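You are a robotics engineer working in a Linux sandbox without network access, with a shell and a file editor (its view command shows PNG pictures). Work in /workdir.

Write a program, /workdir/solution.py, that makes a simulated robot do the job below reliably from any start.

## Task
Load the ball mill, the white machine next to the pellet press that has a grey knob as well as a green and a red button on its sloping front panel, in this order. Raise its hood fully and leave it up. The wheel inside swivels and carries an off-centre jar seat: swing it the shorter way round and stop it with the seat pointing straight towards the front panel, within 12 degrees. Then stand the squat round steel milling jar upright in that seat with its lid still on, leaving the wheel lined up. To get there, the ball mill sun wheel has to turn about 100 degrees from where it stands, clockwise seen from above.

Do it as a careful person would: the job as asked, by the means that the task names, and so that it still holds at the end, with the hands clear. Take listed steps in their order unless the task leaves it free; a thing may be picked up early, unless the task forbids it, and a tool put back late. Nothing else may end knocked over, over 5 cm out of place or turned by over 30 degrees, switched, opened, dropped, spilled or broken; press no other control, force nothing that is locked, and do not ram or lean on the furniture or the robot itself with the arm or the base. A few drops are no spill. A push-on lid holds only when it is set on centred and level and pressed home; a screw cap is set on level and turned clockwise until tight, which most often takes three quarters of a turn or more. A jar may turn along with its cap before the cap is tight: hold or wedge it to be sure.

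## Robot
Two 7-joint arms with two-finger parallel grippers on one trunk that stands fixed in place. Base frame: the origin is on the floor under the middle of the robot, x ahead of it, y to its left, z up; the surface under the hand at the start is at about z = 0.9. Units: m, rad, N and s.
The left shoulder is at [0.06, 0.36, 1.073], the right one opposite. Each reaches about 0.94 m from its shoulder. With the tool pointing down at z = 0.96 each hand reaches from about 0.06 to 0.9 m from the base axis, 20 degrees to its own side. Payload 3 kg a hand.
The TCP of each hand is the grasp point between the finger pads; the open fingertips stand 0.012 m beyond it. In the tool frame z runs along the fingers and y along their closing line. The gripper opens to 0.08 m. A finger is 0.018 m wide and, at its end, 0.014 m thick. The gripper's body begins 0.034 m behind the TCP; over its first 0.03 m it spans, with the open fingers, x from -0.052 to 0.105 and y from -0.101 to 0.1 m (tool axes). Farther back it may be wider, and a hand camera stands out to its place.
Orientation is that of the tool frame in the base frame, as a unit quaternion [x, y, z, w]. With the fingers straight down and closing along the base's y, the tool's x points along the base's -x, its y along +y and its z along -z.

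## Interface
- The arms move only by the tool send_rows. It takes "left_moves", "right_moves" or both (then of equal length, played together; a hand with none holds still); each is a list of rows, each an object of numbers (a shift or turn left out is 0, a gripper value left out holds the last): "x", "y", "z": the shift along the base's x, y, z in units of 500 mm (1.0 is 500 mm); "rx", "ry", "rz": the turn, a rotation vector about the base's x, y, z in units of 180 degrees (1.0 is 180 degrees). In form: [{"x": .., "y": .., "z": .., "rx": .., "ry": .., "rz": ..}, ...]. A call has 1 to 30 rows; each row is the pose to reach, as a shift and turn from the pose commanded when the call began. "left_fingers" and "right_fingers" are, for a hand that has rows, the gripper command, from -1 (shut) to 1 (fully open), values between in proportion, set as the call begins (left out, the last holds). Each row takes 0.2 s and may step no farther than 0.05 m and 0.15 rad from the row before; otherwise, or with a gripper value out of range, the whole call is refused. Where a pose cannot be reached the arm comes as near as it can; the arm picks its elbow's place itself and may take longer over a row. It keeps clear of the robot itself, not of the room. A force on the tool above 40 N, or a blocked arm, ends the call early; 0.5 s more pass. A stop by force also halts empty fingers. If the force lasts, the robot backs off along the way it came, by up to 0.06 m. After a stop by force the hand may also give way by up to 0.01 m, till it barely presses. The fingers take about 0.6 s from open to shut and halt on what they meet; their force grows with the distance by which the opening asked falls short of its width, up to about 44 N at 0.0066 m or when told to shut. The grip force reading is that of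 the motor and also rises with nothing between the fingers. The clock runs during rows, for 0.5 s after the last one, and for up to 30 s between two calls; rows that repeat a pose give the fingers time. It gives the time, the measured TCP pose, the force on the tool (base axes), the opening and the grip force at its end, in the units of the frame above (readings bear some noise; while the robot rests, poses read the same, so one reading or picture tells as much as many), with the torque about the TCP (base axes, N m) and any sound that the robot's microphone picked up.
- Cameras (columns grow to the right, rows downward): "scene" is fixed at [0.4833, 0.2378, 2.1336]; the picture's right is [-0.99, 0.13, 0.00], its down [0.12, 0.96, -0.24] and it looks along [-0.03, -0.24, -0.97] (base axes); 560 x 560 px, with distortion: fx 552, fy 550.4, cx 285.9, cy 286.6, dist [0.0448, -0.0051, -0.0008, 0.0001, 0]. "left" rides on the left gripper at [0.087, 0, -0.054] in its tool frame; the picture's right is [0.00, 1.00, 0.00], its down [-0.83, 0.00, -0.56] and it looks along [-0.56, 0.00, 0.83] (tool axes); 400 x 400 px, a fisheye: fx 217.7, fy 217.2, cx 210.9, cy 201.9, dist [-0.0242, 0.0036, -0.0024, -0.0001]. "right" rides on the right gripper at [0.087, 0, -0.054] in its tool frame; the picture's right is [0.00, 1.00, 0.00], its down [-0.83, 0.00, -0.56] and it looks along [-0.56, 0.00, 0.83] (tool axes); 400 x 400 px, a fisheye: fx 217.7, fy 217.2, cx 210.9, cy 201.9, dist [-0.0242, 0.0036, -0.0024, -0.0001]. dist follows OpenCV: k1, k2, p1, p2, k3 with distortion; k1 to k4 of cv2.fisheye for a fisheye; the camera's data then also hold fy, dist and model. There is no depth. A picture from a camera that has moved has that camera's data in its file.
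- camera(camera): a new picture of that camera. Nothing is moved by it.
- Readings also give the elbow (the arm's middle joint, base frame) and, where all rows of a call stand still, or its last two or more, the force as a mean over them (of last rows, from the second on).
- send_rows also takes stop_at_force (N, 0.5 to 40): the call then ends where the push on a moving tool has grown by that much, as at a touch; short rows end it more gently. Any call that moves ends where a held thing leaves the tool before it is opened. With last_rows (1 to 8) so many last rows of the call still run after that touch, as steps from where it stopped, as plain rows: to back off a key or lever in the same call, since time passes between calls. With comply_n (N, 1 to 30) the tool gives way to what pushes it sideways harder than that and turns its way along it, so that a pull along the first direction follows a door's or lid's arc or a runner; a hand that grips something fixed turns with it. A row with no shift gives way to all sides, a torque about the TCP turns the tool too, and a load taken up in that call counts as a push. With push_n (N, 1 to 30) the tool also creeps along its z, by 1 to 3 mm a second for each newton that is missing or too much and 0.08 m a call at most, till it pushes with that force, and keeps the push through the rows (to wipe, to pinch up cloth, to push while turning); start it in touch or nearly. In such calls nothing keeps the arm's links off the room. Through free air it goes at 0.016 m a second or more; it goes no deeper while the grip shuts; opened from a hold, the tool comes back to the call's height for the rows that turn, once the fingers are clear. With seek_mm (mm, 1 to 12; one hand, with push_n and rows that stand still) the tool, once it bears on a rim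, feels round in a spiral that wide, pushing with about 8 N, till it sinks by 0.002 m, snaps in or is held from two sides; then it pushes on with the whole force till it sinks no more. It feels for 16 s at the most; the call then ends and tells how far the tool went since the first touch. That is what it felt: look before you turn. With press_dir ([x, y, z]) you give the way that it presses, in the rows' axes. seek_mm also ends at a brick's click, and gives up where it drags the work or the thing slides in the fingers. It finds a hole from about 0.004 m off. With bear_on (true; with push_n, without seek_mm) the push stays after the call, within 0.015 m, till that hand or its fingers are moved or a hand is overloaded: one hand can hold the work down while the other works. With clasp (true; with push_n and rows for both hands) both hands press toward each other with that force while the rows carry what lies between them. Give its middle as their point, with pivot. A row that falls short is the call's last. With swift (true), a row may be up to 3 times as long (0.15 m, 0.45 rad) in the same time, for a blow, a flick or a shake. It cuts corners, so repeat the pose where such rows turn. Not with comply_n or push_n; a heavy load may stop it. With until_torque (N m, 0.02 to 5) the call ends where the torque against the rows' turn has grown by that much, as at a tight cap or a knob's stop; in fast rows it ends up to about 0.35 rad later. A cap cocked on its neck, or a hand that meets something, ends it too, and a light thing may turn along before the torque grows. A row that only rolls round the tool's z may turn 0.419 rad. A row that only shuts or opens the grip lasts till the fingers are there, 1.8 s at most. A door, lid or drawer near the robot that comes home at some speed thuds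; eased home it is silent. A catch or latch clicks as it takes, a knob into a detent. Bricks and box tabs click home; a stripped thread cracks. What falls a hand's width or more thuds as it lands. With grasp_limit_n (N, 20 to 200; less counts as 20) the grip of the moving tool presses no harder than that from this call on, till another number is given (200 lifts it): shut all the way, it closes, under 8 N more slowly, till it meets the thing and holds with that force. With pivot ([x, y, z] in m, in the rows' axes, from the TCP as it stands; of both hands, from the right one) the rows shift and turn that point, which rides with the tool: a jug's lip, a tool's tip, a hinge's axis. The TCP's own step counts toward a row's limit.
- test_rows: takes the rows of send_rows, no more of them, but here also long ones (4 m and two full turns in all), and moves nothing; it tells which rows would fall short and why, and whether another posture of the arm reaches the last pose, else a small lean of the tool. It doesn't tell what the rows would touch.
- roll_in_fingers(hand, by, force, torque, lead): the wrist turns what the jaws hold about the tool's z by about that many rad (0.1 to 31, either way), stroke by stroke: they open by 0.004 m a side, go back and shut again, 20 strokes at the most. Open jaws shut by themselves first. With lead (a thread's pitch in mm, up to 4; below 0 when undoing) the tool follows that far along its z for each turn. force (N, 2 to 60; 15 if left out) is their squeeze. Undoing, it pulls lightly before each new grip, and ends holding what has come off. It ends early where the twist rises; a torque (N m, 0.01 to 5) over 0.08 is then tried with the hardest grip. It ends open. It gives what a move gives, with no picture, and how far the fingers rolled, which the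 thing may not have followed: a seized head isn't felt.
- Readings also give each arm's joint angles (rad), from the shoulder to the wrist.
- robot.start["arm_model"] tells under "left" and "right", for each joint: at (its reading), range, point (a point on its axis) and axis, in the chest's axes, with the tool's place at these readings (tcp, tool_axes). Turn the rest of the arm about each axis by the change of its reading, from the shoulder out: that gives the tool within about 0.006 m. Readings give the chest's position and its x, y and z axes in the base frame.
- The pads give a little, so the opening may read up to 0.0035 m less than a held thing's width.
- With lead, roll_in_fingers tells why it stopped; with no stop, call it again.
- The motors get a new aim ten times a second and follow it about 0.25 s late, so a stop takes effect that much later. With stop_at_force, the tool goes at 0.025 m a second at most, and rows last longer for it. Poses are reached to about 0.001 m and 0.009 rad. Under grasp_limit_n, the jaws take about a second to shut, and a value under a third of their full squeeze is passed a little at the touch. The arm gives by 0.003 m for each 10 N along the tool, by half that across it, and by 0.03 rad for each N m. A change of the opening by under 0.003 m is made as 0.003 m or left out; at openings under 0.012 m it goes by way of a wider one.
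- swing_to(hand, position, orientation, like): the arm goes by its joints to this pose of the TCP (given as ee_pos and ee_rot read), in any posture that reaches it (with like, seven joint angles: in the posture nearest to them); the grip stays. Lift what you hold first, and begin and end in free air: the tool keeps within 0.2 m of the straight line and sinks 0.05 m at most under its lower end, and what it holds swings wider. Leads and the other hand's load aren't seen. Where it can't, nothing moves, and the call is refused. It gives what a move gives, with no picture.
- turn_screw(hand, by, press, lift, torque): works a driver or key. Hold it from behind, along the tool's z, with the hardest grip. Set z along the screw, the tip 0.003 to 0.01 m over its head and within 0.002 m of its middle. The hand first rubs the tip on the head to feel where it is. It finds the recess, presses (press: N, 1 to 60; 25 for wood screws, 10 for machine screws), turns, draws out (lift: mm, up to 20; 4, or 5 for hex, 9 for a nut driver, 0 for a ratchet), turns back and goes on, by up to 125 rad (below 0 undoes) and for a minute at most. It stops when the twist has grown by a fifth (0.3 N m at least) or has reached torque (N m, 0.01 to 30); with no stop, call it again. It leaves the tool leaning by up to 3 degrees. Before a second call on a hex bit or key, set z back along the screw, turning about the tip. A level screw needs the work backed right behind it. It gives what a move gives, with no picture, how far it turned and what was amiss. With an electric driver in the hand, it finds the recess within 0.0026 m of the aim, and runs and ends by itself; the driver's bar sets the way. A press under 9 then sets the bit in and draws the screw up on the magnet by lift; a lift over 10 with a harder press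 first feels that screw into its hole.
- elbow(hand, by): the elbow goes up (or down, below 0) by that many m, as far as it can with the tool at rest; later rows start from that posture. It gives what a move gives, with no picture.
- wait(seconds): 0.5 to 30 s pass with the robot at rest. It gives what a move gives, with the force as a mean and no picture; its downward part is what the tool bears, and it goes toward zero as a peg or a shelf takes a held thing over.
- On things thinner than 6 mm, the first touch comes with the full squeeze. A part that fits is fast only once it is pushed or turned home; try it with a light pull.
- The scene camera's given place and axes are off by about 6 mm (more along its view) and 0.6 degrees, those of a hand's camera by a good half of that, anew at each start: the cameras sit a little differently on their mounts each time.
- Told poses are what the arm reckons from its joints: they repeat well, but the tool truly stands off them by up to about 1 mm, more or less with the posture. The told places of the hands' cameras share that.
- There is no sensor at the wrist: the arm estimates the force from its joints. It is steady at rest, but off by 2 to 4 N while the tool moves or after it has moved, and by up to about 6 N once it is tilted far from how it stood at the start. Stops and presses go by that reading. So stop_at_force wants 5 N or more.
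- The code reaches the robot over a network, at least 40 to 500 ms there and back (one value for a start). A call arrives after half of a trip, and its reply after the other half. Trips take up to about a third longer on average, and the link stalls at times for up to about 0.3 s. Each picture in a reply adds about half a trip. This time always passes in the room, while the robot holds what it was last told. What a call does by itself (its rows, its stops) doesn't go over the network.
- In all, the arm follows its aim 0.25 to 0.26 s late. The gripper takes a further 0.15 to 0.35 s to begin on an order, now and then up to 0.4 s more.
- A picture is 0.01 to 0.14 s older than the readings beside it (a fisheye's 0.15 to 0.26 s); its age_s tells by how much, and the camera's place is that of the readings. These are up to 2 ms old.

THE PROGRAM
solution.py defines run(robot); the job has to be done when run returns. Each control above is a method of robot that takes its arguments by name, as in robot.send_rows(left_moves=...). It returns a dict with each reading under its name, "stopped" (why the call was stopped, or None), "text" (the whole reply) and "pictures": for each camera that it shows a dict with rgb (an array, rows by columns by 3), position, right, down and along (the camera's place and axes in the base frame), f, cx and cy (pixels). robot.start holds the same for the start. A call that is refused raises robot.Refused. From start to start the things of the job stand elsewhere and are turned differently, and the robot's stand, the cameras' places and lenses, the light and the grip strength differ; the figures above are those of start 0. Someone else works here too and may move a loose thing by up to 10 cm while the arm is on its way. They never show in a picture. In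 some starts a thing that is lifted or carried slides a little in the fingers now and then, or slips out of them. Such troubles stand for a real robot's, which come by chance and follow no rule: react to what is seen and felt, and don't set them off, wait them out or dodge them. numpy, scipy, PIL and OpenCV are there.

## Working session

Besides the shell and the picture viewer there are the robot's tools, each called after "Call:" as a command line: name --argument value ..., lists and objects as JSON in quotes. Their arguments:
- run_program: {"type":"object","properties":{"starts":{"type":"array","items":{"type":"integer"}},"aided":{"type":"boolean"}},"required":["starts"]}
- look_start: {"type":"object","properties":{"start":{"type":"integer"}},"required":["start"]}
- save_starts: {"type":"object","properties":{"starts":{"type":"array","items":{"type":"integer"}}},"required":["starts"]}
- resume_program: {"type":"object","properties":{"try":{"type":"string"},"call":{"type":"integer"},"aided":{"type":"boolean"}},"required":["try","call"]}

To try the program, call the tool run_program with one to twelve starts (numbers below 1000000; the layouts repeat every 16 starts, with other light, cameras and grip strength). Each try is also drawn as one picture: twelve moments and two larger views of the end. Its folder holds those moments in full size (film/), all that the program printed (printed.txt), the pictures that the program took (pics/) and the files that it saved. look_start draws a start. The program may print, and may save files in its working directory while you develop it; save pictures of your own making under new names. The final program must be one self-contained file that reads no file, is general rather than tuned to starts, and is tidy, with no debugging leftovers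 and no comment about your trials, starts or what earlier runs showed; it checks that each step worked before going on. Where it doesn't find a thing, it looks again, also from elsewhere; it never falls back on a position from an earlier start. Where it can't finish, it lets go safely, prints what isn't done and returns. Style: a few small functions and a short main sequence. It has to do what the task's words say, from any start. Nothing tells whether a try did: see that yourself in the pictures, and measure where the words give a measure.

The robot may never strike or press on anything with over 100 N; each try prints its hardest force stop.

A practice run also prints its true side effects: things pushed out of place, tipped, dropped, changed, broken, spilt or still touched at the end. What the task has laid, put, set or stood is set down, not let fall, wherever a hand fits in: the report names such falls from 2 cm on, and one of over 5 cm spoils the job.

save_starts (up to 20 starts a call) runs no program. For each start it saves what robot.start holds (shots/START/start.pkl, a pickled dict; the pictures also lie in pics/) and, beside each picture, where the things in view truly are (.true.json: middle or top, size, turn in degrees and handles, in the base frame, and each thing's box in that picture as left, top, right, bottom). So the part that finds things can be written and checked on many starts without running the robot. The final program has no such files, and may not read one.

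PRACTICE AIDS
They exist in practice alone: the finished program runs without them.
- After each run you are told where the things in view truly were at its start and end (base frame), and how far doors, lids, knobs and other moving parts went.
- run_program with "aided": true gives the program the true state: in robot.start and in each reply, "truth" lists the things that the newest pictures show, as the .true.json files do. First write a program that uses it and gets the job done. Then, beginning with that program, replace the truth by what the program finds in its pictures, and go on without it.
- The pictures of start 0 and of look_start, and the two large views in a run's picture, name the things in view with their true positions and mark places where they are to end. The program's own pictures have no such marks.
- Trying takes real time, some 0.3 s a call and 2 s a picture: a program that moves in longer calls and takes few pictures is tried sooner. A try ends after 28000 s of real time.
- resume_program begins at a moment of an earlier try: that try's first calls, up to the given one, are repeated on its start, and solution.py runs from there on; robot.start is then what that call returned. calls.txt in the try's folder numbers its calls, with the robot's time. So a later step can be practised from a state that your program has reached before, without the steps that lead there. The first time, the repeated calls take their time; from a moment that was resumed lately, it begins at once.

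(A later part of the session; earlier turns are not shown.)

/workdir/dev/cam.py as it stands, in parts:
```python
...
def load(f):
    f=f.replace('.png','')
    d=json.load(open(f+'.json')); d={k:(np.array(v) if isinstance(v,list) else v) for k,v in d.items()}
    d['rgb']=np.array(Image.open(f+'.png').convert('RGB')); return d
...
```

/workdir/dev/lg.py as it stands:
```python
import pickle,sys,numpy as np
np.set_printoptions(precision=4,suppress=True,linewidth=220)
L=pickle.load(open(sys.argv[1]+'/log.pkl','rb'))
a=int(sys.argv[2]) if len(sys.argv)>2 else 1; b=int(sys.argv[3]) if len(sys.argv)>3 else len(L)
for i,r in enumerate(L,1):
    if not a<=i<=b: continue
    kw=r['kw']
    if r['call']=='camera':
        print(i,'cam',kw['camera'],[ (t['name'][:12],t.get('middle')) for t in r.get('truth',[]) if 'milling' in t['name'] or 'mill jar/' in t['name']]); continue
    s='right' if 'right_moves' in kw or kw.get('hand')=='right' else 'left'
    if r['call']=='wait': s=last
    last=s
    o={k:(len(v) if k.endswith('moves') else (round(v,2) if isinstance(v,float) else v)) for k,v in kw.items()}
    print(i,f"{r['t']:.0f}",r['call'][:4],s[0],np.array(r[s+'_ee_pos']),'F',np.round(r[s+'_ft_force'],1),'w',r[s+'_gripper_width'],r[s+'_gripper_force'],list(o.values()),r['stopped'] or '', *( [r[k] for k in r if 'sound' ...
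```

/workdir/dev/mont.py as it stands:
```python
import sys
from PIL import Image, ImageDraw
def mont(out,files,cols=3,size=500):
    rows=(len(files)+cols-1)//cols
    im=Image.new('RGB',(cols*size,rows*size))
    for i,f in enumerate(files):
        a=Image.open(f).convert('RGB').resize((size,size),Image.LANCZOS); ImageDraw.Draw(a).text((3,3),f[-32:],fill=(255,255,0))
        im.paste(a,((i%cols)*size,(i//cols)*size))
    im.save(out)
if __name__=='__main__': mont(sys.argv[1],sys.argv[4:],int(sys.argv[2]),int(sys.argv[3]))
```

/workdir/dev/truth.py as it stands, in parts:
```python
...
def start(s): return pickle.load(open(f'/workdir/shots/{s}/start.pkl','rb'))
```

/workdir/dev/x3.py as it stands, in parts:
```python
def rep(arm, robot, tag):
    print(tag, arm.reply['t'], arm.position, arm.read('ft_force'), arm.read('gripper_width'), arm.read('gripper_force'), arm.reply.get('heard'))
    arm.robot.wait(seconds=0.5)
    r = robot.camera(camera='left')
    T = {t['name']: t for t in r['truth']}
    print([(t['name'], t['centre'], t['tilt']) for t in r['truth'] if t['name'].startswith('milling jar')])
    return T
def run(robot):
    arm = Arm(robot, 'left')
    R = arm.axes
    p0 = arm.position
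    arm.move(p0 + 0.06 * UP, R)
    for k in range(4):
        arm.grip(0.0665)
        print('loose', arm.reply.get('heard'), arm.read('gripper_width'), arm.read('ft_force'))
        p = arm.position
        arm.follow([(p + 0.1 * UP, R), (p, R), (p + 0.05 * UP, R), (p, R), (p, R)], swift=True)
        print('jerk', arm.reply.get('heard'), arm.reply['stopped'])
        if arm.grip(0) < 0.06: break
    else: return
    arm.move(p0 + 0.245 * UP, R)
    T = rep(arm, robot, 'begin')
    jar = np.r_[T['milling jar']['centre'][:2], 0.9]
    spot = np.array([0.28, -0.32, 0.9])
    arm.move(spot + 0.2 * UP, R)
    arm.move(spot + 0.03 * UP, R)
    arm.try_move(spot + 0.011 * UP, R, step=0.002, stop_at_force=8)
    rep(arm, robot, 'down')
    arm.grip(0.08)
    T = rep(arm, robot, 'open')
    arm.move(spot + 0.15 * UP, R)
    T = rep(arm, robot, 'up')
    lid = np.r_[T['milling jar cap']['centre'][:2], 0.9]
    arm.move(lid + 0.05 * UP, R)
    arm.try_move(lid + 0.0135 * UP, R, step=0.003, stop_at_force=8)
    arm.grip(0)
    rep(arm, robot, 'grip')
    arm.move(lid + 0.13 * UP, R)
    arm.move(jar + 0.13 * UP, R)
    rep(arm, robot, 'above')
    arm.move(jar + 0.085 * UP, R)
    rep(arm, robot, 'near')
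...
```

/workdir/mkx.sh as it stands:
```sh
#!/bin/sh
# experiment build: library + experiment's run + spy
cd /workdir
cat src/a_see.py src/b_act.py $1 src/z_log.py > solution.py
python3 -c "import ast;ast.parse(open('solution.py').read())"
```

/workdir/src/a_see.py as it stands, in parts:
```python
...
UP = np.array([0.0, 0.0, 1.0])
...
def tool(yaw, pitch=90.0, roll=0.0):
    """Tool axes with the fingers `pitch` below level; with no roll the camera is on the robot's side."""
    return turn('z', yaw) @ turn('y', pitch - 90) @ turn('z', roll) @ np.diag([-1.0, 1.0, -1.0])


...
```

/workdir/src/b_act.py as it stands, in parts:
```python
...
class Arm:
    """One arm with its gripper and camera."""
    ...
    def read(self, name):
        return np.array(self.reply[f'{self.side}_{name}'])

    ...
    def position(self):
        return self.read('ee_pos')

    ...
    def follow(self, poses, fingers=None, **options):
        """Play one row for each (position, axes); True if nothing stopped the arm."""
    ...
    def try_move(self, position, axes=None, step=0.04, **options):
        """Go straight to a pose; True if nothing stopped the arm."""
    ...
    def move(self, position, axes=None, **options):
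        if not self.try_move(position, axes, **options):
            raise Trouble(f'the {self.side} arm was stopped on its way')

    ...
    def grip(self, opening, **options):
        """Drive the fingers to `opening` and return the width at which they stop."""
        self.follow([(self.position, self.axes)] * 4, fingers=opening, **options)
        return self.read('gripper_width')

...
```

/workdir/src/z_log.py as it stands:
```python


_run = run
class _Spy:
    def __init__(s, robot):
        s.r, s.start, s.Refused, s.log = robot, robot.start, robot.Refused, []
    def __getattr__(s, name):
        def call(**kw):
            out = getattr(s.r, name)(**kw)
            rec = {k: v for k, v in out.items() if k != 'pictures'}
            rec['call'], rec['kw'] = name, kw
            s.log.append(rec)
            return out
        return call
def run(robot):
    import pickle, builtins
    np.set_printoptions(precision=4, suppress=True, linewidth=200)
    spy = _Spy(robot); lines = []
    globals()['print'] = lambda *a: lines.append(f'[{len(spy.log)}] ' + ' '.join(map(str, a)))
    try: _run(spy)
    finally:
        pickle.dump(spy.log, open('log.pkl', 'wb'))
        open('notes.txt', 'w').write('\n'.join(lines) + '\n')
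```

```bash
cd /workdir && python3 - <<'E'
import pickle
L=pickle.load(open('/workdir/runs/019_start0/log.pkl','rb'))
for i in (8,9,10): print(i+1,'\n'.join(l for l in L[i]['text'].split('\n') if not l.startswith(('right','chest'))),'\n')
E
sed -n 1,60p dev/kin.py; python3 -c "
import pickle;s=pickle.load(open('/workdir/shots/0/start.pkl','rb'));print(s['arm_model']['left'])"
```

```text
9 t: 161.4
left_ee_pos: [0.2797, -0.3204, 0.964]
left_ee_rot: [0.548, 0.837, 0.0, 0.001]
left_ft_force: [0.1, 0.8, -0.4]
left_torque: [-0.07, 0.06, 0.21]
left_gripper_width: 0.0
left_gripper_force: 33.1
left_joint angles: [-1.292, -0.796, 2.323, 1.424, 0.597, 1.178, -0.206]
left_elbow: [0.0449, 0.0889, 1.2539]
left hand out of reach, approached as far as the arm can: row 5 (row 5: the arm would meet the other arm; short by 0.034 m and 0.0 rad)
left joints allow a turn about the tool's z of: [3.491, -0.524] 

10 t: 164.9
left_ee_pos: [0.2799, -0.3203, 0.9499]
left_ee_rot: [0.548, 0.837, 0.0, 0.001]
left_ft_force: [-0.4, -0.4, 1.6]
left_torque: [0.01, 0.03, 0.15]
left_gripper_width: 0.0
left_gripper_force: 32.9
left_joint angles: [-1.662, -0.653, 2.855, 1.463, 0.195, 1.054, -0.007]
left_elbow: [0.1061, 0.1079, 1.2761]
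left hand out of reach, approached as far as the arm can: row 9 (row 9: the arm would meet the other arm; short by 0.004 m and 0.0 rad)
left joints allow a turn about the tool's z of: [3.491, 0.0] 

11 t: 166.2
left_ee_pos: [0.2799, -0.3203, 0.95]
left_ee_rot: [0.548, 0.837, 0.0, 0.001]
left_ft_force: [-0.6, -0.3, 1.6]
left_torque: [0.02, 0.0, 0.15]
left_gripper_width: 0.0
left_gripper_force: 33.0
left_joint angles: [-1.662, -0.653, 2.855, 1.463, 0.195, 1.054, -0.007]
left_elbow: [0.1061, 0.1079, 1.2761]
left hand out of reach, approached as far as the arm can: row 2 (row 2: the arm would meet the other arm; short by 0.004 m and 0.0 rad)
left joints allow a turn about the tool's z of: [3.491, 0.0] 

import numpy as np, pickle
from scipy.spatial.transform import Rotation as Rot
from scipy.optimize import least_squares
M=pickle.load(open('/workdir/shots/0/start.pkl','rb'))['arm_model']
CH=np.array([0,0,1.073])
def fk(hand,q):
    m=M[hand]; R=np.eye(3); t=np.zeros(3); pts=[]
    for i in range(7):
        a=np.array(m['axis'][i]);a=a/np.linalg.norm(a); p=np.array(m['point'][i]); pts.append(R@p+t+CH)
        Ri=Rot.from_rotvec(a*(q[i]-m['at'][i])).as_matrix()
        t=t+R@(p-Ri@p); R=R@Ri
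    return R@m['tcp']+t+CH, R@np.array(m['tool_axes']).T, pts
def ik(hand,p,R,q0=None,margin=0.05):
    m=M[hand]; lo,hi=np.array(m['range']).T; lo=lo+margin;hi=hi-margin
    q0=np.clip(m['at'] if q0 is None else q0,lo+1e-3,hi-1e-3)
    def f(q):
        a,B,_=fk(hand,q); return np.r_[a-p,0.3*Rot.from_matrix(B@R.T).as_rotvec(),0.002*(q-q0)]
    r=least_squares(f,q0,bounds=(lo,hi)); return r.x,np.linalg.norm(r.fun[:3]),np.linalg.norm(r.fun[3:6])/0.3
{'at': [0.01117, -0.10071, -0.01065, 1.579, -0.00105, 1.6633, 0.00087], 'range': [[-2.86234, 2.86234], [-1.72788, 1.72788], [-2.86234, 2.86234], [0.10472, 3.03687], [-2.86234, 2.86234], [-0.57596, 3.12414], [-3.64774, 2.07694]], 'point': [[0.06, 0.36, 0.0], [0.06, 0.36, 0.0], [0.0282, 0.3604, 0.3144], [0.1103, 0.3603, 0.3227], [0.4851, 0.3602, 0.4403], [0.4851, 0.3602, 0.4403], [0.5731, 0.3602, 0.3333]], 'axis': [[0.0, 0.0, -1.0], [0.0112, 0.9999, 0.0], [0.1005, -0.0011, -0.9949], [0.0006, 1.0, -0.0011], [-0.9957, 0.0005, -0.0924], [0.0005, 1.0, 0.0], [-0.0001, 0.0, 1.0]], 'slides': [False, False, False, False, False, False, False], 'tcp': [0.5731, 0.3602, 0.2333], 'tool_axes': [[-1.0, -0.0004, -0.0001], [-0.0004, 1.0, 0.0], [0.0001, 0.0, -1.0]]}
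```

```bash
cd /workdir && python3 - <<'E'
s=open('dev/x3.py').read()
a=s.index("    arm.move(p0 + 0.06 * UP, R)"); b=s.index("    else: return")
s=s[:a]+"""    for k in range(8):
        arm.try_move(p0 + 0.125 * UP, R, step=0.015); h = arm.reply.get('heard')
        arm.try_move(p0 + 0.245 * UP, R, step=0.02)
        r = robot.camera(camera='left')
        print(k, h, arm.reply.get('heard'), arm.reply['stopped'], arm.position, arm.read('gripper_width'), [(t['centre'], t['tilt']) for t in r['truth'] if t['name'].startswith('milling jar')])
        if arm.read('gripper_width') < 0.06: break
        arm.move(p0 + 0.012 * UP, R)
        arm.try_move(p0, R, step=0.002, stop_at_force=12)
        arm.grip(0.08); arm.move(p0, R); arm.grip(0)
"""+s[b:]
s=s.replace("spot = np.array([0.28, -0.32, 0.9])","spot = np.array([0.265, -0.08, 0.9])")
open('dev/x3.py','w').write(s)
E
./mkx.sh dev/x3.py
```

```text
(no output)
```

Call:
resume_program --try "010_start0" --call 63 --aided true

```text
start 0: the program ran to its end; ended at 275 s after 64 calls; force stops 1, the hardest at 40 N; side effects: mill jar is still touched; picture: runs/020_start0/film.png
truly, at the start (base frame, m): ball mill hood middle [0.614, 0.13, 1.164], turned to -0.0 degrees (shut 0.0, open 100.0); ball mill sun wheel middle [0.61, 0.132, 1.086], turned to 100.0 degrees (shut 0.0, open 360.0); milling jar middle [0.31, -0.203, 0.926], turned -90.0 degrees; ball mill jar seat top [0.622, 0.061, 1.09], turned 10.0 degrees; pellet press pump lever middle [0.561, 0.539, 1.185], turned to -0.0 degrees (shut 0.0, open 38.0); powder jar middle [0.777, -0.297, 1.585], turned -103.0 degrees; sealed slurry tube cap middle [0.38, -0.368, 1.012], turned -90.0 degrees; roller mixer front roller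 middle [0.682, -0.352, 0.97], turned to 0.0 degrees (shut 0.0, open 360.0); sealed slurry tube cap middle [0.38, -0.418, 1.012], turned -90.0 degrees; ball mill power switch middle [0.36, 0.28, 1.026], turned to -0.0 degrees (shut 0.0, open 36.0); roller mixer rear roller middle [0.718, -0.352, 0.97], turned to 0.0 degrees (shut 0.0, open 360.0); sealed slurry tube cap middle [0.38, -0.468, 1.012], turned -90.0 degrees; roller mixer motor switch middle [0.599, -0.215, 0.967], turned to -0.0 degrees (shut 0.0, open 36.0); bench centrifuge power switch middle [0.454, -0.62, 1.046], turned to -0.0 degrees (shut 0.0, open 36.0); roller mixer middle [0.699, -0.32, 0.955], turned -90.0 degrees; pellet press guard door middle [0.494, 0.703, 1.143], turned to 0.0 degrees (shut 0.0, open 110.0)
truly, at the end (base frame, m): ball mill hood middle [0.912, 0.13, 1.296], turned to 100.0 degrees (shut 0.0, open 100.0); ball mill sun wheel middle [0.612, 0.13, 1.086], turned to 1.4 degrees (shut 0.0, open 360.0); milling jar middle [0.31, -0.208, 0.927], turned -93.0 degrees; ball mill jar seat top [0.54, 0.128, 1.09], turned -89.0 degrees; milling jar cap middle [0.31, -0.208, 0.962], turned -93.0 degrees; sealed slurry tube middle [0.38, -0.368, 0.955], turned -90.0 degrees; sealed slurry tube cap middle [0.38, -0.368, 1.012], turned -90.0 degrees; sealed slurry tube middle [0.38, -0.418, 0.955], turned -90.0 degrees; ball mill stop button middle [0.355, 0.01, 0.998], slid to -0.0 (shut 0.0, open 0.003); sealed slurry tube cap middle [0.38, -0.418, 1.012], turned -90.0 degrees; vials top drawer middle [0.41, -0.315, 0.759], slid to 0.0 (shut 0.0, open 0.4); tube rack middle [0.38, -0.443, 0.925], turned -90.0 degrees; sealed slurry tube middle [0.38, -0.468, 0.955], turned -90.0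 degrees; sealed slurry tube cap middle [0.38, -0.468, 1.012], turned -90.0 degrees; roller mixer motor switch middle [0.599, -0.215, 0.967], turned to -0.0 degrees (shut 0.0, open 36.0); ball mill start button middle [0.355, 0.08, 0.998], slid to -0.0 (shut 0.0, open 0.003)
truly, parts that move: ball mill hood turns from 0 (shut) to 100 (open) degrees: -0 at the start, -0 to 100 on the way, 100 at the end; ball mill sun wheel turns from 0 (shut) to 360 (open) degrees: 100 at the start, 1.4 to 100 on the way, 1.4 at the end; pellet press pump lever turns from 0 (shut) to 38 (open) degrees: -0 at the start, -0 to -0 on the way, -0 at the end; roller mixer front roller turns from 0 (shut) to 360 (open) degrees: 0 at the start, 0 to 0 on the way, 0 at the end; ball mill power switch turns from 0 (shut) to 36 (open) degrees: -0 at the start, -0 to -0 on the way, -0 at the end; roller mixer rear roller turns from 0 (shut) to 360 (open) degrees: 0 at the start, 0 to 0 on the way, 0 at the end; roller mixer motor switch turns from 0 (shut) to 36 (open) degrees: -0 at the start, -0 to -0 on the way, -0 at the end; bench centrifuge power switch turns from 0 (shut) to 36 (open) degrees: -0 at the start, -0 to -0 on the way, -0 at the end
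```

```bash
cd /workdir && D=$(ls -d runs/* | tail -1); cat $D/notes.txt; python3 dev/mont.py dev/m0.png 4 400 $(ls $D/pics/*left.png | tail -10)
```

```text
[3] 0 None None None [ 0.3095 -0.2039  1.1896] 0.0636 [([0.309, -0.203, 1.171], 0), ([0.309, -0.203, 1.206], 0)]
[11] 1 None None None [ 0.3091 -0.2044  1.1904] 0.0638 [([0.309, -0.204, 1.172], 1), ([0.309, -0.204, 1.207], 1)]
[19] 2 None None None [ 0.3092 -0.2044  1.19  ] 0.0636 [([0.309, -0.205, 1.171], 0), ([0.309, -0.205, 1.206], 0)]
[27] 3 None None None [ 0.3094 -0.2043  1.1884] 0.0636 [([0.31, -0.206, 1.17], 1), ([0.31, -0.206, 1.206], 1)]
[35] 4 None None None [ 0.3096 -0.2038  1.1901] 0.0636 [([0.31, -0.206, 1.171], 0), ([0.31, -0.206, 1.206], 0)]
[43] 5 None None None [ 0.309  -0.2041  1.1904] 0.0636 [([0.31, -0.207, 1.169], 0), ([0.31, -0.207, 1.205], 0)]
[49] stopped in row 6 (left hand): the force on the tool passed its limit at 40 N (the readings are from after the stop); the commanded pose is now the measured one
[51] 6 None None None [ 0.3092 -0.2034  1.1875] 0.0632 [([0.311, -0.207, 1.167], 0), ([0.31, -0.207, 1.202], 0)]
[59] 7 None None None [ 0.309  -0.2048  1.1905] 0.0632 [([0.31, -0.209, 1.174], 0), ([0.31, -0.209, 1.209], 0)]
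```

```bash
cd /workdir && python3 dev/lg.py runs/020_start0 43 51; python3 - <<'E'
s=open('dev/x3.py').read()
a=s.index("    p0 = arm.position\n"); b=s.index("    T = rep(arm, robot, 'begin')")
s=s[:a]+"""    if arm.read('gripper_width') > 0.06: return print('no slip')
"""+s[b:]
open('dev/x4.py','w').write(s)
E
./mkx.sh dev/x4.py; tail -2 runs/011_start0/calls.txt
```

```text
43 cam left [('milling jar', None), ('milling jar ', None)]
44 234 send l [ 0.3093 -0.2042  0.9559] F [-0.7  1.3 -4.2] w 0.0636 43.7 [6] 
45 236 send l [ 0.3094 -0.2045  0.9474] F [-0.4  0.6  0.7] w 0.0636 43.1 [12, 6] 
46 238 send l [ 0.3089 -0.2043  0.9474] F [0.6 1.2 1.6] w 0.0801 0.1 [4, 1.0] 
47 240 send l [ 0.3095 -0.2042  0.943 ] F [-0.1  1.3  0.7] w 0.0801 0.2 [1] 
48 242 send l [ 0.3095 -0.2042  0.9432] F [-0.2  2.8  2.6] w 0.0636 44.2 [4, -1.0] 
49 244 send l [ 0.3088 -0.2039  1.0047] F [-0.1  1.3 -5.6] w 0.0634 0.2 [9] stopped in row 6 (left hand): the force on the tool passed its limit at 40 N (the readings are from after the stop); the commanded pose is now the measured one
50 247 send l [ 0.3092 -0.2034  1.1875] F [-0.6 -0.3 -4.5] w 0.0632 42.6 [10] 
51 cam left [('milling jar', None), ('milling jar ', None)]
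88 171.7 s send_rows
89 172.1 s camera
```

Call:
resume_program --try "010_start0" --call 66 --aided true

```text
start 0: the program ran to its end; ended at 153 s after 0 calls; force stops 0; side effects: mill jar is still touched; picture: runs/021_start0/film.png
truly, at the start (base frame, m): ball mill hood middle [0.614, 0.13, 1.164], turned to -0.0 degrees (shut 0.0, open 100.0); ball mill sun wheel middle [0.61, 0.132, 1.086], turned to 100.0 degrees (shut 0.0, open 360.0); milling jar middle [0.31, -0.203, 0.926], turned -90.0 degrees; ball mill jar seat top [0.622, 0.061, 1.09], turned 10.0 degrees; pellet press pump lever middle [0.561, 0.539, 1.185], turned to -0.0 degrees (shut 0.0, open 38.0); powder jar middle [0.777, -0.297, 1.585], turned -103.0 degrees; sealed slurry tube cap middle [0.38, -0.368, 1.012], turned -90.0 degrees; roller mixer front roller middle [0.682, -0.352, 0.97], turned to 0.0 degrees (shut 0.0, open 360.0); sealed slurry tube cap middle [0.38, -0.418, 1.012], turned -90.0 degrees; ball mill power switch middle [0.36, 0.28, 1.026], turned to -0.0 degrees (shut 0.0, open 36.0); roller mixer rear roller middle [0.718, -0.352, 0.97], turned to 0.0 degrees (shut 0.0, open 360.0); sealed slurry tube cap middle [0.38, -0.468, 1.012], turned -90.0 degrees; roller mixer motor switch middle [0.599, -0.215, 0.967], turned to -0.0 degrees (shut 0.0, open 36.0); bench centrifuge power switch middle [0.454, -0.62, 1.046], turned to -0.0 degrees (shut 0.0, open 36.0); roller mixer middle [0.699, -0.32, 0.955], turned -90.0 degrees; pellet press guard door middle [0.494, 0.703, 1.143], turned to 0.0 degrees (shut 0.0, open 110.0)
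truly, at the end (base frame, m): ball mill hood middle [0.912, 0.13, 1.296], turned to 100.0 degrees (shut 0.0, open 100.0); ball mill sun wheel middle [0.612, 0.13, 1.086], turned to 1.4 degrees (shut 0.0, open 360.0); milling jar middle [0.308, -0.203, 1.181], turned -90.0 degrees; ball mill jar seat top [0.54, 0.128, 1.09], turned -89.0 degrees; milling jar cap middle [0.308, -0.203, 1.216], turned -90.0 degrees; sealed slurry tube cap middle [0.38, -0.368, 1.012], turned -90.0 degrees; sealed slurry tube cap middle [0.38, -0.418, 1.012], turned -90.0 degrees; ball mill stop button middle [0.355, 0.01, 0.998], slid to -0.0 (shut 0.0, open 0.003); sealed slurry tube middle [0.38, -0.368, 0.955], turned -90.0 degrees; sealed slurry tube cap middle [0.38, -0.468, 1.012], turned -90.0 degrees; sealed slurry tube middle [0.38, -0.418, 0.955], turned -90.0 degrees; ball mill start button middle [0.355, 0.08, 0.998], slid to -0.0 (shut 0.0, open 0.003); sealed slurry tube middle [0.38, -0.468, 0.955], turned -90.0 degrees; tube rack middle [0.38, -0.443, 0.925], turned -90.0 degrees; roller mixer motor switch middle [0.599, -0.215, 0.967], turned to -0.0 degrees (shut 0.0, open 36.0); bench centrifuge power switch middle [0.454, -0.62, 1.046], turned to -0.0 degrees (shut 0.0, open 36.0)
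truly, parts that move: ball mill hood turns from 0 (shut) to 100 (open) degrees: -0 at the start, -0 to 100 on the way, 100 at the end; ball mill sun wheel turns from 0 (shut) to 360 (open) degrees: 100 at the start, 1.4 to 100 on the way, 1.4 at the end; pellet press pump lever turns from 0 (shut) to 38 (open) degrees: -0 at the start, -0 to -0 on the way, -0 at the end; roller mixer front roller turns from 0 (shut) to 360 (open) degrees: 0 at the start, 0 to 0 on the way, 0 at the end; ball mill power switch turns from 0 (shut) to 36 (open) degrees: -0 at the start, -0 to -0 on the way, -0 at the end; roller mixer rear roller turns from 0 (shut) to 360 (open) degrees: 0 at the start, 0 to 0 on the way, 0 at the end; roller mixer motor switch turns from 0 (shut) to 36 (open) degrees: -0 at the start, -0 to -0 on the way, -0 at the end; bench centrifuge power switch turns from 0 (shut) to 36 (open) degrees: -0 at the start, -0 to -0 on the way, -0 at the end
```

```bash
cd /workdir && D=$(ls -d runs/* | tail -1); cat $D/notes.txt; python3 dev/mont.py dev/m0.png 4 400 $(ls $D/pics/*left.png | tail -10)
```

```text
[0] no slipls: cannot access 'runs/021_start0/pics/*left.png': No such file or directory
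Traceback (most recent call last):
AttributeError: '_idat' object has no attribute 'fileno'

During handling of the above exception, another exception occurred:

Traceback (most recent call last):
  File "/workdir/dev/mont.py", line 10, in <module>
    if __name__=='__main__': mont(sys.argv[1],sys.argv[4:],int(sys.argv[2]),int(sys.argv[3]))
                             ~~~~^^^^^^^^^^^^^^^^^^^^^^^^^^^^^^^^^^^^^^^^^^^^^^^^^^^^^^^^^^^^
  File "/workdir/dev/mont.py", line 9, in mont
    im.save(out)
    ~~~~~~~^^^^^
ValueError: cannot write empty image
```

```bash
cd /workdir && python3 - <<'E'
s=open('dev/x4.py').read()
s=s.replace("""    if arm.read('gripper_width') > 0.06: return print('no slip')
""","""    p = np.r_[arm.position[:2], 0.9385]
    arm.move(p, R); print(arm.grip(0.0643))
    arm.follow([(p + 0.14 * UP, R), (p + 0.2 * UP, R)], swift=True)
    print('jerk', arm.reply.get('heard'), arm.reply['stopped'], arm.position)
    if not 0.04 < arm.grip(0) < 0.06: return print('no strip', arm.read('gripper_width'))
    arm.move(p + 0.2 * UP, R)
""")
open('dev/x4.py','w').write(s)
E
./mkx.sh dev/x4.py
```

```text
(no output)
```

Call:
resume_program --try "010_start0" --call 62 --aided true

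```text
start 0: the program ran to its end; ended at 152 s after 4 calls; force stops 0; side effects: mill jar is still touched; picture: runs/022_start0/film.png
truly, at the start (base frame, m): ball mill hood middle [0.614, 0.13, 1.164], turned to -0.0 degrees (shut 0.0, open 100.0); ball mill sun wheel middle [0.61, 0.132, 1.086], turned to 100.0 degrees (shut 0.0, open 360.0); milling jar middle [0.31, -0.203, 0.926], turned -90.0 degrees; ball mill jar seat top [0.622, 0.061, 1.09], turned 10.0 degrees; pellet press pump lever middle [0.561, 0.539, 1.185], turned to -0.0 degrees (shut 0.0, open 38.0); powder jar middle [0.777, -0.297, 1.585], turned -103.0 degrees; sealed slurry tube cap middle [0.38, -0.368, 1.012], turned -90.0 degrees; roller mixer front roller middle [0.682, -0.352, 0.97], turned to 0.0 degrees (shut 0.0, open 360.0); sealed slurry tube cap middle [0.38, -0.418, 1.012], turned -90.0 degrees; ball mill power switch middle [0.36, 0.28, 1.026], turned to -0.0 degrees (shut 0.0, open 36.0); roller mixer rear roller middle [0.718, -0.352, 0.97], turned to 0.0 degrees (shut 0.0, open 360.0); sealed slurry tube cap middle [0.38, -0.468, 1.012], turned -90.0 degrees; roller mixer motor switch middle [0.599, -0.215, 0.967], turned to -0.0 degrees (shut 0.0, open 36.0); bench centrifuge power switch middle [0.454, -0.62, 1.046], turned to -0.0 degrees (shut 0.0, open 36.0); roller mixer middle [0.699, -0.32, 0.955], turned -90.0 degrees; pellet press guard door middle [0.494, 0.703, 1.143], turned to 0.0 degrees (shut 0.0, open 110.0)
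truly, at the end (base frame, m): ball mill hood middle [0.912, 0.13, 1.296], turned to 100.0 degrees (shut 0.0, open 100.0); ball mill sun wheel middle [0.612, 0.13, 1.086], turned to 1.4 degrees (shut 0.0, open 360.0); milling jar middle [0.309, -0.205, 1.118], turned -89.0 degrees; ball mill jar seat top [0.54, 0.128, 1.09], turned -89.0 degrees; milling jar cap middle [0.31, -0.205, 1.153], turned -89.0 degrees; sealed slurry tube cap middle [0.38, -0.368, 1.012], turned -90.0 degrees; sealed slurry tube middle [0.38, -0.368, 0.955], turned -90.0 degrees; sealed slurry tube cap middle [0.38, -0.418, 1.012], turned -90.0 degrees; ball mill stop button middle [0.355, 0.01, 0.998], slid to -0.0 (shut 0.0, open 0.003); sealed slurry tube middle [0.38, -0.418, 0.955], turned -90.0 degrees; sealed slurry tube cap middle [0.38, -0.468, 1.012], turned -90.0 degrees; ball mill start button middle [0.355, 0.08, 0.998], slid to -0.0 (shut 0.0, open 0.003); tube rack middle [0.38, -0.443, 0.925], turned -90.0 degrees; sealed slurry tube middle [0.38, -0.468, 0.955], turned -90.0 degrees; roller mixer motor switch middle [0.599, -0.215, 0.967], turned to -0.0 degrees (shut 0.0, open 36.0); bench centrifuge power switch middle [0.454, -0.62, 1.046], turned to -0.0 degrees (shut 0.0, open 36.0)
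truly, parts that move: ball mill hood turns from 0 (shut) to 100 (open) degrees: -0 at the start, -0 to 100 on the way, 100 at the end; ball mill sun wheel turns from 0 (shut) to 360 (open) degrees: 100 at the start, 1.4 to 100 on the way, 1.4 at the end; pellet press pump lever turns from 0 (shut) to 38 (open) degrees: -0 at the start, -0 to -0 on the way, -0 at the end; roller mixer front roller turns from 0 (shut) to 360 (open) degrees: 0 at the start, 0 to 0 on the way, 0 at the end; ball mill power switch turns from 0 (shut) to 36 (open) degrees: -0 at the start, -0 to -0 on the way, -0 at the end; roller mixer rear roller turns from 0 (shut) to 360 (open) degrees: 0 at the start, 0 to 0 on the way, 0 at the end; roller mixer motor switch turns from 0 (shut) to 36 (open) degrees: -0 at the start, -0 to -0 on the way, -0 at the end; bench centrifuge power switch turns from 0 (shut) to 36 (open) degrees: -0 at the start, -0 to -0 on the way, -0 at the end
```

```bash
cd /workdir && D=$(ls -d runs/* | tail -1); cat $D/notes.txt; python3 dev/mont.py dev/m0.png 4 400 $(ls $D/pics/*left.png | tail -10) 2>/dev/null
```

```text
[2] 0.0643
[3] jerk None None [ 0.3083 -0.2039  1.1358]
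[4] no strip 0.0638ls: cannot access 'runs/022_start0/pics/*left.png': No such file or directory
```

```bash
cd /workdir && python3 - <<'E'
s=open('dev/x3.py').read()
a=s.index("    for k in range(8):"); b=s.index("    else: return")
s=s[:a]+"""    for k in ([0, 0, .125], [0, 0, .245], [-0.02, 0.1, 0.245], [0, 0, .245]):
        arm.try_move(p0 + k, R, step=0.015, fingers=0)
        r = robot.camera(camera='left')
        print(k, arm.reply.get('heard'), arm.reply['stopped'], arm.position, arm.read('gripper_width'), [(t['centre'], t['tilt']) for t in r['truth'] if t['name'].startswith('milling jar')])
        if arm.read('gripper_width') < 0.06: break
"""+s[b:]
s=s.replace("    arm.move(lid + 0.05 * UP, R)","    arm.move(lid + 0.15 * UP, R); arm.move(lid + 0.05 * UP, R)")
open('dev/x3.py','w').write(s)
E
./mkx.sh dev/x3.py
```

```text
(no output)
```

Call:
resume_program --try "010_start0" --call 63 --aided true

```text
start 0: the program ran to its end; ended at 160 s after 8 calls; force stops 0; side effects: mill jar is still touched; mill jar/cap is still touched; picture: runs/023_start0/film.png
truly, at the start (base frame, m): ball mill hood middle [0.614, 0.13, 1.164], turned to -0.0 degrees (shut 0.0, open 100.0); ball mill sun wheel middle [0.61, 0.132, 1.086], turned to 100.0 degrees (shut 0.0, open 360.0); milling jar middle [0.31, -0.203, 0.926], turned -90.0 degrees; ball mill jar seat top [0.622, 0.061, 1.09], turned 10.0 degrees; pellet press pump lever middle [0.561, 0.539, 1.185], turned to -0.0 degrees (shut 0.0, open 38.0); powder jar middle [0.777, -0.297, 1.585], turned -103.0 degrees; sealed slurry tube cap middle [0.38, -0.368, 1.012], turned -90.0 degrees; roller mixer front roller middle [0.682, -0.352, 0.97], turned to 0.0 degrees (shut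 0.0, open 360.0); sealed slurry tube cap middle [0.38, -0.418, 1.012], turned -90.0 degrees; ball mill power switch middle [0.36, 0.28, 1.026], turned to -0.0 degrees (shut 0.0, open 36.0); roller mixer rear roller middle [0.718, -0.352, 0.97], turned to 0.0 degrees (shut 0.0, open 360.0); sealed slurry tube cap middle [0.38, -0.468, 1.012], turned -90.0 degrees; roller mixer motor switch middle [0.599, -0.215, 0.967], turned to -0.0 degrees (shut 0.0, open 36.0); bench centrifuge power switch middle [0.454, -0.62, 1.046], turned to -0.0 degrees (shut 0.0, open 36.0); roller mixer middle [0.699, -0.32, 0.955], turned -90.0 degrees; pellet press guard door middle [0.494, 0.703, 1.143], turned to 0.0 degrees (shut 0.0, open 110.0)
truly, at the end (base frame, m): ball mill hood middle [0.912, 0.13, 1.296], turned to 100.0 degrees (shut 0.0, open 100.0); ball mill sun wheel middle [0.612, 0.13, 1.086], turned to 1.4 degrees (shut 0.0, open 360.0); milling jar middle [0.308, -0.201, 1.169], turned -92.0 degrees; ball mill jar seat top [0.54, 0.128, 1.09], turned -89.0 degrees; milling jar cap middle [0.308, -0.201, 1.204], turned -92.0 degrees; sealed slurry tube cap middle [0.38, -0.368, 1.012], turned -90.0 degrees; sealed slurry tube cap middle [0.38, -0.418, 1.012], turned -90.0 degrees; ball mill stop button middle [0.355, 0.01, 0.998], slid to -0.0 (shut 0.0, open 0.003); sealed slurry tube middle [0.38, -0.368, 0.955], turned -90.0 degrees; sealed slurry tube middle [0.38, -0.418, 0.955], turned -90.0 degrees; sealed slurry tube cap middle [0.38, -0.468, 1.012], turned -90.0 degrees; ball mill start button middle [0.355, 0.08, 0.998], slid to -0.0 (shut 0.0, open 0.003); sealed slurry tube middle [0.38, -0.468, 0.955], turned -90.0 degrees; tube rack middle [0.38,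 -0.443, 0.925], turned -90.0 degrees; roller mixer motor switch middle [0.599, -0.215, 0.967], turned to -0.0 degrees (shut 0.0, open 36.0); bench centrifuge power switch middle [0.454, -0.62, 1.046], turned to -0.0 degrees (shut 0.0, open 36.0)
truly, parts that move: ball mill hood turns from 0 (shut) to 100 (open) degrees: -0 at the start, -0 to 100 on the way, 100 at the end; ball mill sun wheel turns from 0 (shut) to 360 (open) degrees: 100 at the start, 1.4 to 100 on the way, 1.4 at the end; pellet press pump lever turns from 0 (shut) to 38 (open) degrees: -0 at the start, -0 to -0 on the way, -0 at the end; roller mixer front roller turns from 0 (shut) to 360 (open) degrees: 0 at the start, 0 to 0 on the way, 0 at the end; ball mill power switch turns from 0 (shut) to 36 (open) degrees: -0 at the start, -0 to -0 on the way, -0 at the end; roller mixer rear roller turns from 0 (shut) to 360 (open) degrees: 0 at the start, 0 to 0 on the way, 0 at the end; roller mixer motor switch turns from 0 (shut) to 36 (open) degrees: -0 at the start, -0 to -0 on the way, -0 at the end; bench centrifuge power switch turns from 0 (shut) to 36 (open) degrees: -0 at the start, -0 to -0 on the way, -0 at the end
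```

Call:
resume_program --try "010_start0" --call 63 --aided true

```text
start 0: the program ran to its end; ended at 159 s after 8 calls; force stops 0; side effects: mill jar is still touched; picture: runs/024_start0/film.png
truly, at the start (base frame, m): ball mill hood middle [0.614, 0.13, 1.164], turned to -0.0 degrees (shut 0.0, open 100.0); ball mill sun wheel middle [0.61, 0.132, 1.086], turned to 100.0 degrees (shut 0.0, open 360.0); milling jar middle [0.31, -0.203, 0.926], turned -90.0 degrees; ball mill jar seat top [0.622, 0.061, 1.09], turned 10.0 degrees; pellet press pump lever middle [0.561, 0.539, 1.185], turned to -0.0 degrees (shut 0.0, open 38.0); powder jar middle [0.777, -0.297, 1.585], turned -103.0 degrees; sealed slurry tube cap middle [0.38, -0.368, 1.012], turned -90.0 degrees; roller mixer front roller middle [0.682, -0.352, 0.97], turned to 0.0 degrees (shut 0.0, open 360.0); sealed slurry tube cap middle [0.38, -0.418, 1.012], turned -90.0 degrees; ball mill power switch middle [0.36, 0.28, 1.026], turned to -0.0 degrees (shut 0.0, open 36.0); roller mixer rear roller middle [0.718, -0.352, 0.97], turned to 0.0 degrees (shut 0.0, open 360.0); sealed slurry tube cap middle [0.38, -0.468, 1.012], turned -90.0 degrees; roller mixer motor switch middle [0.599, -0.215, 0.967], turned to -0.0 degrees (shut 0.0, open 36.0); bench centrifuge power switch middle [0.454, -0.62, 1.046], turned to -0.0 degrees (shut 0.0, open 36.0); roller mixer middle [0.699, -0.32, 0.955], turned -90.0 degrees; pellet press guard door middle [0.494, 0.703, 1.143], turned to 0.0 degrees (shut 0.0, open 110.0)
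truly, at the end (base frame, m): ball mill hood middle [0.912, 0.13, 1.296], turned to 100.0 degrees (shut 0.0, open 100.0); ball mill sun wheel middle [0.612, 0.13, 1.086], turned to 1.4 degrees (shut 0.0, open 360.0); milling jar middle [0.308, -0.203, 1.171], turned -90.0 degrees; ball mill jar seat top [0.54, 0.128, 1.09], turned -89.0 degrees; milling jar cap middle [0.308, -0.203, 1.206], turned -90.0 degrees; sealed slurry tube cap middle [0.38, -0.368, 1.012], turned -90.0 degrees; sealed slurry tube cap middle [0.38, -0.418, 1.012], turned -90.0 degrees; ball mill stop button middle [0.355, 0.01, 0.998], slid to -0.0 (shut 0.0, open 0.003); sealed slurry tube middle [0.38, -0.368, 0.955], turned -90.0 degrees; sealed slurry tube middle [0.38, -0.418, 0.955], turned -90.0 degrees; sealed slurry tube cap middle [0.38, -0.468, 1.012], turned -90.0 degrees; ball mill start button middle [0.355, 0.08, 0.998], slid to -0.0 (shut 0.0, open 0.003); sealed slurry tube middle [0.38, -0.468, 0.955], turned -90.0 degrees; tube rack middle [0.38, -0.443, 0.925], turned -90.0 degrees; roller mixer motor switch middle [0.599, -0.215, 0.967], turned to -0.0 degrees (shut 0.0, open 36.0); bench centrifuge power switch middle [0.454, -0.62, 1.046], turned to -0.0 degrees (shut 0.0, open 36.0)
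truly, parts that move: ball mill hood turns from 0 (shut) to 100 (open) degrees: -0 at the start, -0 to 100 on the way, 100 at the end; ball mill sun wheel turns from 0 (shut) to 360 (open) degrees: 100 at the start, 1.4 to 100 on the way, 1.4 at the end; pellet press pump lever turns from 0 (shut) to 38 (open) degrees: -0 at the start, -0 to -0 on the way, -0 at the end; roller mixer front roller turns from 0 (shut) to 360 (open) degrees: 0 at the start, 0 to 0 on the way, 0 at the end; ball mill power switch turns from 0 (shut) to 36 (open) degrees: -0 at the start, -0 to -0 on the way, -0 at the end; roller mixer rear roller turns from 0 (shut) to 360 (open) degrees: 0 at the start, 0 to 0 on the way, 0 at the end; roller mixer motor switch turns from 0 (shut) to 36 (open) degrees: -0 at the start, -0 to -0 on the way, -0 at the end; bench centrifuge power switch turns from 0 (shut) to 36 (open) degrees: -0 at the start, -0 to -0 on the way, -0 at the end
```

```bash
cd /workdir && for D in $(ls -d runs/* | tail -2); do echo $D; cat $D/notes.txt; done
```

```text
runs/023_start0
[2] [0, 0, 0.125] None None [ 0.3088 -0.2041  1.0693] 0.0636 [([0.309, -0.203, 1.051], 0), ([0.308, -0.203, 1.086], 0)]
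[4] [0, 0, 0.245] None None [ 0.3095 -0.204   1.19  ] 0.0636 [([0.309, -0.204, 1.172], 0), ([0.309, -0.204, 1.207], 0)]
[6] [-0.02, 0.1, 0.245] None None [ 0.2887 -0.1043  1.1901] 0.0636 [([0.288, -0.104, 1.172], 0), ([0.288, -0.104, 1.207], 0)]
[8] [0, 0, 0.245] None None [ 0.3096 -0.2036  1.1899] 0.0632 [([0.308, -0.201, 1.169], 0), ([0.308, -0.201, 1.204], 0)]
runs/024_start0
[2] [0, 0, 0.125] None None [ 0.3087 -0.2045  1.0697] 0.0638 [([0.309, -0.204, 1.051], 0), ([0.309, -0.204, 1.086], 0)]
[4] [0, 0, 0.245] None None [ 0.3092 -0.2035  1.189 ] 0.0636 [([0.309, -0.203, 1.171], 0), ([0.309, -0.203, 1.206], 0)]
[6] [-0.02, 0.1, 0.245] None None [ 0.2895 -0.1045  1.1907] 0.0636 [([0.289, -0.104, 1.172], 0), ([0.289, -0.104, 1.207], 0)]
[8] [0, 0, 0.245] None None [ 0.3092 -0.2038  1.1895] 0.0636 [([0.308, -0.203, 1.171], 0), ([0.308, -0.203, 1.206], 0)]
```

```bash
cd /workdir && python3 - <<'E'
s=open('dev/x3.py').read()
a=s.index("    p0 = arm.position\n"); b=s.index("    T = rep(arm, robot, 'begin')")
s=s[:a]+"""    if arm.read('gripper_width') > 0.06: return print('no slip')
    arm.move(np.r_[arm.position[:2], 1.19], R)
"""+s[b:]
open('dev/x4.py','w').write(s)
E
./mkx.sh dev/x4.py
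```

```text
(no output)
```

Call:
resume_program --try "010_start0" --call 65 --aided true

```text
start 0: the program ran to its end; ended at 151 s after 0 calls; force stops 0; side effects: mill jar is still touched; picture: runs/025_start0/film.png
truly, at the start (base frame, m): ball mill hood middle [0.614, 0.13, 1.164], turned to -0.0 degrees (shut 0.0, open 100.0); ball mill sun wheel middle [0.61, 0.132, 1.086], turned to 100.0 degrees (shut 0.0, open 360.0); milling jar middle [0.31, -0.203, 0.926], turned -90.0 degrees; ball mill jar seat top [0.622, 0.061, 1.09], turned 10.0 degrees; pellet press pump lever middle [0.561, 0.539, 1.185], turned to -0.0 degrees (shut 0.0, open 38.0); powder jar middle [0.777, -0.297, 1.585], turned -103.0 degrees; sealed slurry tube cap middle [0.38, -0.368, 1.012], turned -90.0 degrees; roller mixer front roller middle [0.682, -0.352, 0.97], turned to 0.0 degrees (shut 0.0, open 360.0); sealed slurry tube cap middle [0.38, -0.418, 1.012], turned -90.0 degrees; ball mill power switch middle [0.36, 0.28, 1.026], turned to -0.0 degrees (shut 0.0, open 36.0); roller mixer rear roller middle [0.718, -0.352, 0.97], turned to 0.0 degrees (shut 0.0, open 360.0); sealed slurry tube cap middle [0.38, -0.468, 1.012], turned -90.0 degrees; roller mixer motor switch middle [0.599, -0.215, 0.967], turned to -0.0 degrees (shut 0.0, open 36.0); bench centrifuge power switch middle [0.454, -0.62, 1.046], turned to -0.0 degrees (shut 0.0, open 36.0); roller mixer middle [0.699, -0.32, 0.955], turned -90.0 degrees; pellet press guard door middle [0.494, 0.703, 1.143], turned to 0.0 degrees (shut 0.0, open 110.0)
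truly, at the end (base frame, m): ball mill hood middle [0.912, 0.13, 1.296], turned to 100.0 degrees (shut 0.0, open 100.0); ball mill sun wheel middle [0.612, 0.13, 1.086], turned to 1.4 degrees (shut 0.0, open 360.0); milling jar middle [0.308, -0.203, 1.171], turned -90.0 degrees; ball mill jar seat top [0.54, 0.128, 1.09], turned -89.0 degrees; milling jar cap middle [0.308, -0.203, 1.207], turned -90.0 degrees; sealed slurry tube cap middle [0.38, -0.368, 1.012], turned -90.0 degrees; sealed slurry tube cap middle [0.38, -0.418, 1.012], turned -90.0 degrees; ball mill stop button middle [0.355, 0.01, 0.998], slid to -0.0 (shut 0.0, open 0.003); sealed slurry tube middle [0.38, -0.368, 0.955], turned -90.0 degrees; sealed slurry tube middle [0.38, -0.418, 0.955], turned -90.0 degrees; sealed slurry tube cap middle [0.38, -0.468, 1.012], turned -90.0 degrees; ball mill start button middle [0.355, 0.08, 0.998], slid to -0.0 (shut 0.0, open 0.003); sealed slurry tube middle [0.38, -0.468, 0.955], turned -90.0 degrees; tube rack middle [0.38, -0.443, 0.925], turned -90.0 degrees; roller mixer motor switch middle [0.599, -0.215, 0.967], turned to -0.0 degrees (shut 0.0, open 36.0); bench centrifuge power switch middle [0.454, -0.62, 1.046], turned to -0.0 degrees (shut 0.0, open 36.0)
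truly, parts that move: ball mill hood turns from 0 (shut) to 100 (open) degrees: -0 at the start, -0 to 100 on the way, 100 at the end; ball mill sun wheel turns from 0 (shut) to 360 (open) degrees: 100 at the start, 1.4 to 100 on the way, 1.4 at the end; pellet press pump lever turns from 0 (shut) to 38 (open) degrees: -0 at the start, -0 to -0 on the way, -0 at the end; roller mixer front roller turns from 0 (shut) to 360 (open) degrees: 0 at the start, 0 to 0 on the way, 0 at the end; ball mill power switch turns from 0 (shut) to 36 (open) degrees: -0 at the start, -0 to -0 on the way, -0 at the end; roller mixer rear roller turns from 0 (shut) to 360 (open) degrees: 0 at the start, 0 to 0 on the way, 0 at the end; roller mixer motor switch turns from 0 (shut) to 36 (open) degrees: -0 at the start, -0 to -0 on the way, -0 at the end; bench centrifuge power switch turns from 0 (shut) to 36 (open) degrees: -0 at the start, -0 to -0 on the way, -0 at the end
```

Call:
resume_program --try "011_start0" --call 88 --aided true

```text
start 0: the program ran to its end; ended at 172 s after 0 calls; force stops 0; side effects: mill jar is still touched; picture: runs/026_start0/film.png
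truly, at the start (base frame, m): ball mill hood middle [0.614, 0.13, 1.164], turned to -0.0 degrees (shut 0.0, open 100.0); ball mill sun wheel middle [0.61, 0.132, 1.086], turned to 100.0 degrees (shut 0.0, open 360.0); milling jar middle [0.31, -0.203, 0.926], turned -90.0 degrees; ball mill jar seat top [0.622, 0.061, 1.09], turned 10.0 degrees; pellet press pump lever middle [0.561, 0.539, 1.185], turned to -0.0 degrees (shut 0.0, open 38.0); powder jar middle [0.777, -0.297, 1.585], turned -103.0 degrees; sealed slurry tube cap middle [0.38, -0.368, 1.012], turned -90.0 degrees; roller mixer front roller middle [0.682, -0.352, 0.97], turned to 0.0 degrees (shut 0.0, open 360.0); sealed slurry tube cap middle [0.38, -0.418, 1.012], turned -90.0 degrees; ball mill power switch middle [0.36, 0.28, 1.026], turned to -0.0 degrees (shut 0.0, open 36.0); roller mixer rear roller middle [0.718, -0.352, 0.97], turned to 0.0 degrees (shut 0.0, open 360.0); sealed slurry tube cap middle [0.38, -0.468, 1.012], turned -90.0 degrees; roller mixer motor switch middle [0.599, -0.215, 0.967], turned to -0.0 degrees (shut 0.0, open 36.0); bench centrifuge power switch middle [0.454, -0.62, 1.046], turned to -0.0 degrees (shut 0.0, open 36.0); roller mixer middle [0.699, -0.32, 0.955], turned -90.0 degrees; pellet press guard door middle [0.494, 0.703, 1.143], turned to 0.0 degrees (shut 0.0, open 110.0)
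truly, at the end (base frame, m): ball mill hood middle [0.912, 0.13, 1.296], turned to 100.0 degrees (shut 0.0, open 100.0); ball mill sun wheel middle [0.612, 0.13, 1.086], turned to 1.4 degrees (shut 0.0, open 360.0); milling jar middle [0.309, -0.203, 1.166], turned -90.0 degrees; ball mill jar seat top [0.54, 0.128, 1.09], turned -89.0 degrees; milling jar cap middle [0.309, -0.203, 1.201], turned -90.0 degrees; sealed slurry tube cap middle [0.38, -0.368, 1.012], turned -90.0 degrees; sealed slurry tube cap middle [0.38, -0.418, 1.012], turned -90.0 degrees; ball mill stop button middle [0.355, 0.01, 0.998], slid to -0.0 (shut 0.0, open 0.003); sealed slurry tube middle [0.38, -0.368, 0.955], turned -90.0 degrees; sealed slurry tube middle [0.38, -0.418, 0.955], turned -90.0 degrees; sealed slurry tube cap middle [0.38, -0.468, 1.012], turned -90.0 degrees; ball mill start button middle [0.355, 0.08, 0.998], slid to -0.0 (shut 0.0, open 0.003); sealed slurry tube middle [0.38, -0.468, 0.955], turned -90.0 degrees; tube rack middle [0.38, -0.443, 0.925], turned -90.0 degrees; roller mixer motor switch middle [0.599, -0.215, 0.967], turned to -0.0 degrees (shut 0.0, open 36.0); bench centrifuge power switch middle [0.454, -0.62, 1.046], turned to -0.0 degrees (shut 0.0, open 36.0)
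truly, parts that move: ball mill hood turns from 0 (shut) to 100 (open) degrees: -0 at the start, -0 to 100 on the way, 100 at the end; ball mill sun wheel turns from 0 (shut) to 360 (open) degrees: 100 at the start, 1.4 to 100 on the way, 1.4 at the end; pellet press pump lever turns from 0 (shut) to 38 (open) degrees: -0 at the start, -0 to -0 on the way, -0 at the end; roller mixer front roller turns from 0 (shut) to 360 (open) degrees: 0 at the start, 0 to 0 on the way, 0 at the end; ball mill power switch turns from 0 (shut) to 36 (open) degrees: -0 at the start, -0 to -0 on the way, -0 at the end; roller mixer rear roller turns from 0 (shut) to 360 (open) degrees: 0 at the start, 0 to 0 on the way, 0 at the end; roller mixer motor switch turns from 0 (shut) to 36 (open) degrees: -0 at the start, -0 to -0 on the way, -0 at the end; bench centrifuge power switch turns from 0 (shut) to 36 (open) degrees: -0 at the start, -0 to -0 on the way, -0 at the end
```

```bash
cd /workdir; for D in $(ls -d runs/* | tail -2); do echo $D; cat $D/notes.txt; done
```

```text
runs/025_start0
[0] no slip
runs/026_start0
[0] no slip
```

```bash
cd /workdir && cat > dev/xl.py <<'E'

def rep(arm, robot, tag, pic=True):
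    print(tag, arm.reply['t'], arm.position, arm.read('ft_force'), arm.read('torque'), arm.read('gripper_width'), arm.read('gripper_force'), arm.reply.get('heard'))
    if not pic: return
    arm.robot.wait(seconds=0.5)
    r = robot.camera(camera=arm.side)
    T = {t['name']: t for t in r['truth']}
    print('    ', [(t['name'][8:], t['centre'], t['tilt']) for t in r['truth'] if t['name'].startswith('milling jar')])
    return T
E
cat > dev/x5.py <<'E'
def run(robot):
    arm = Arm(robot, 'left')
    R = arm.axes
    p0 = np.r_[arm.position[:2], 0.9 + 0.058]
    arm.move(p0, R); arm.grip(0, grasp_limit_n=200)
    arm.move(p0 + 0.245 * UP, R)
    R = tool(-25)
    seat = np.array([0.5403, 0.128, 1.09])
    arm.move(seat + 0.112 * UP, R); arm.move(seat + 0.112 * UP, R)
    rep(arm, robot, 'above')
    arm.try_move(seat + 0.057 * UP, R, step=0.003, stop_at_force=12)
    rep(arm, robot, 'in')
    p = arm.position
    hinge = p + 0.035 * R[:, 1] - 0.005 * UP
    for a in (4, 8, 12, 16, 20, 25):
        Q = Rotation.from_rotvec(R[:, 0] * np.radians(a)).as_matrix()
        if (Q @ (p - hinge))[2] < (p - hinge)[2]: Q = Q.T
        arm.try_move(hinge + Q @ (p - hinge), Q @ R)
        rep(arm, robot, f'pry {a}')
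        if arm.reply.get('heard'): break
    arm.move(p + 0.06 * UP, R)
    rep(arm, robot, 'lifted')
E
cat dev/xl.py dev/x5.py > /tmp/x.py; ./mkx.sh /tmp/x.py
```

```text
(no output)
```

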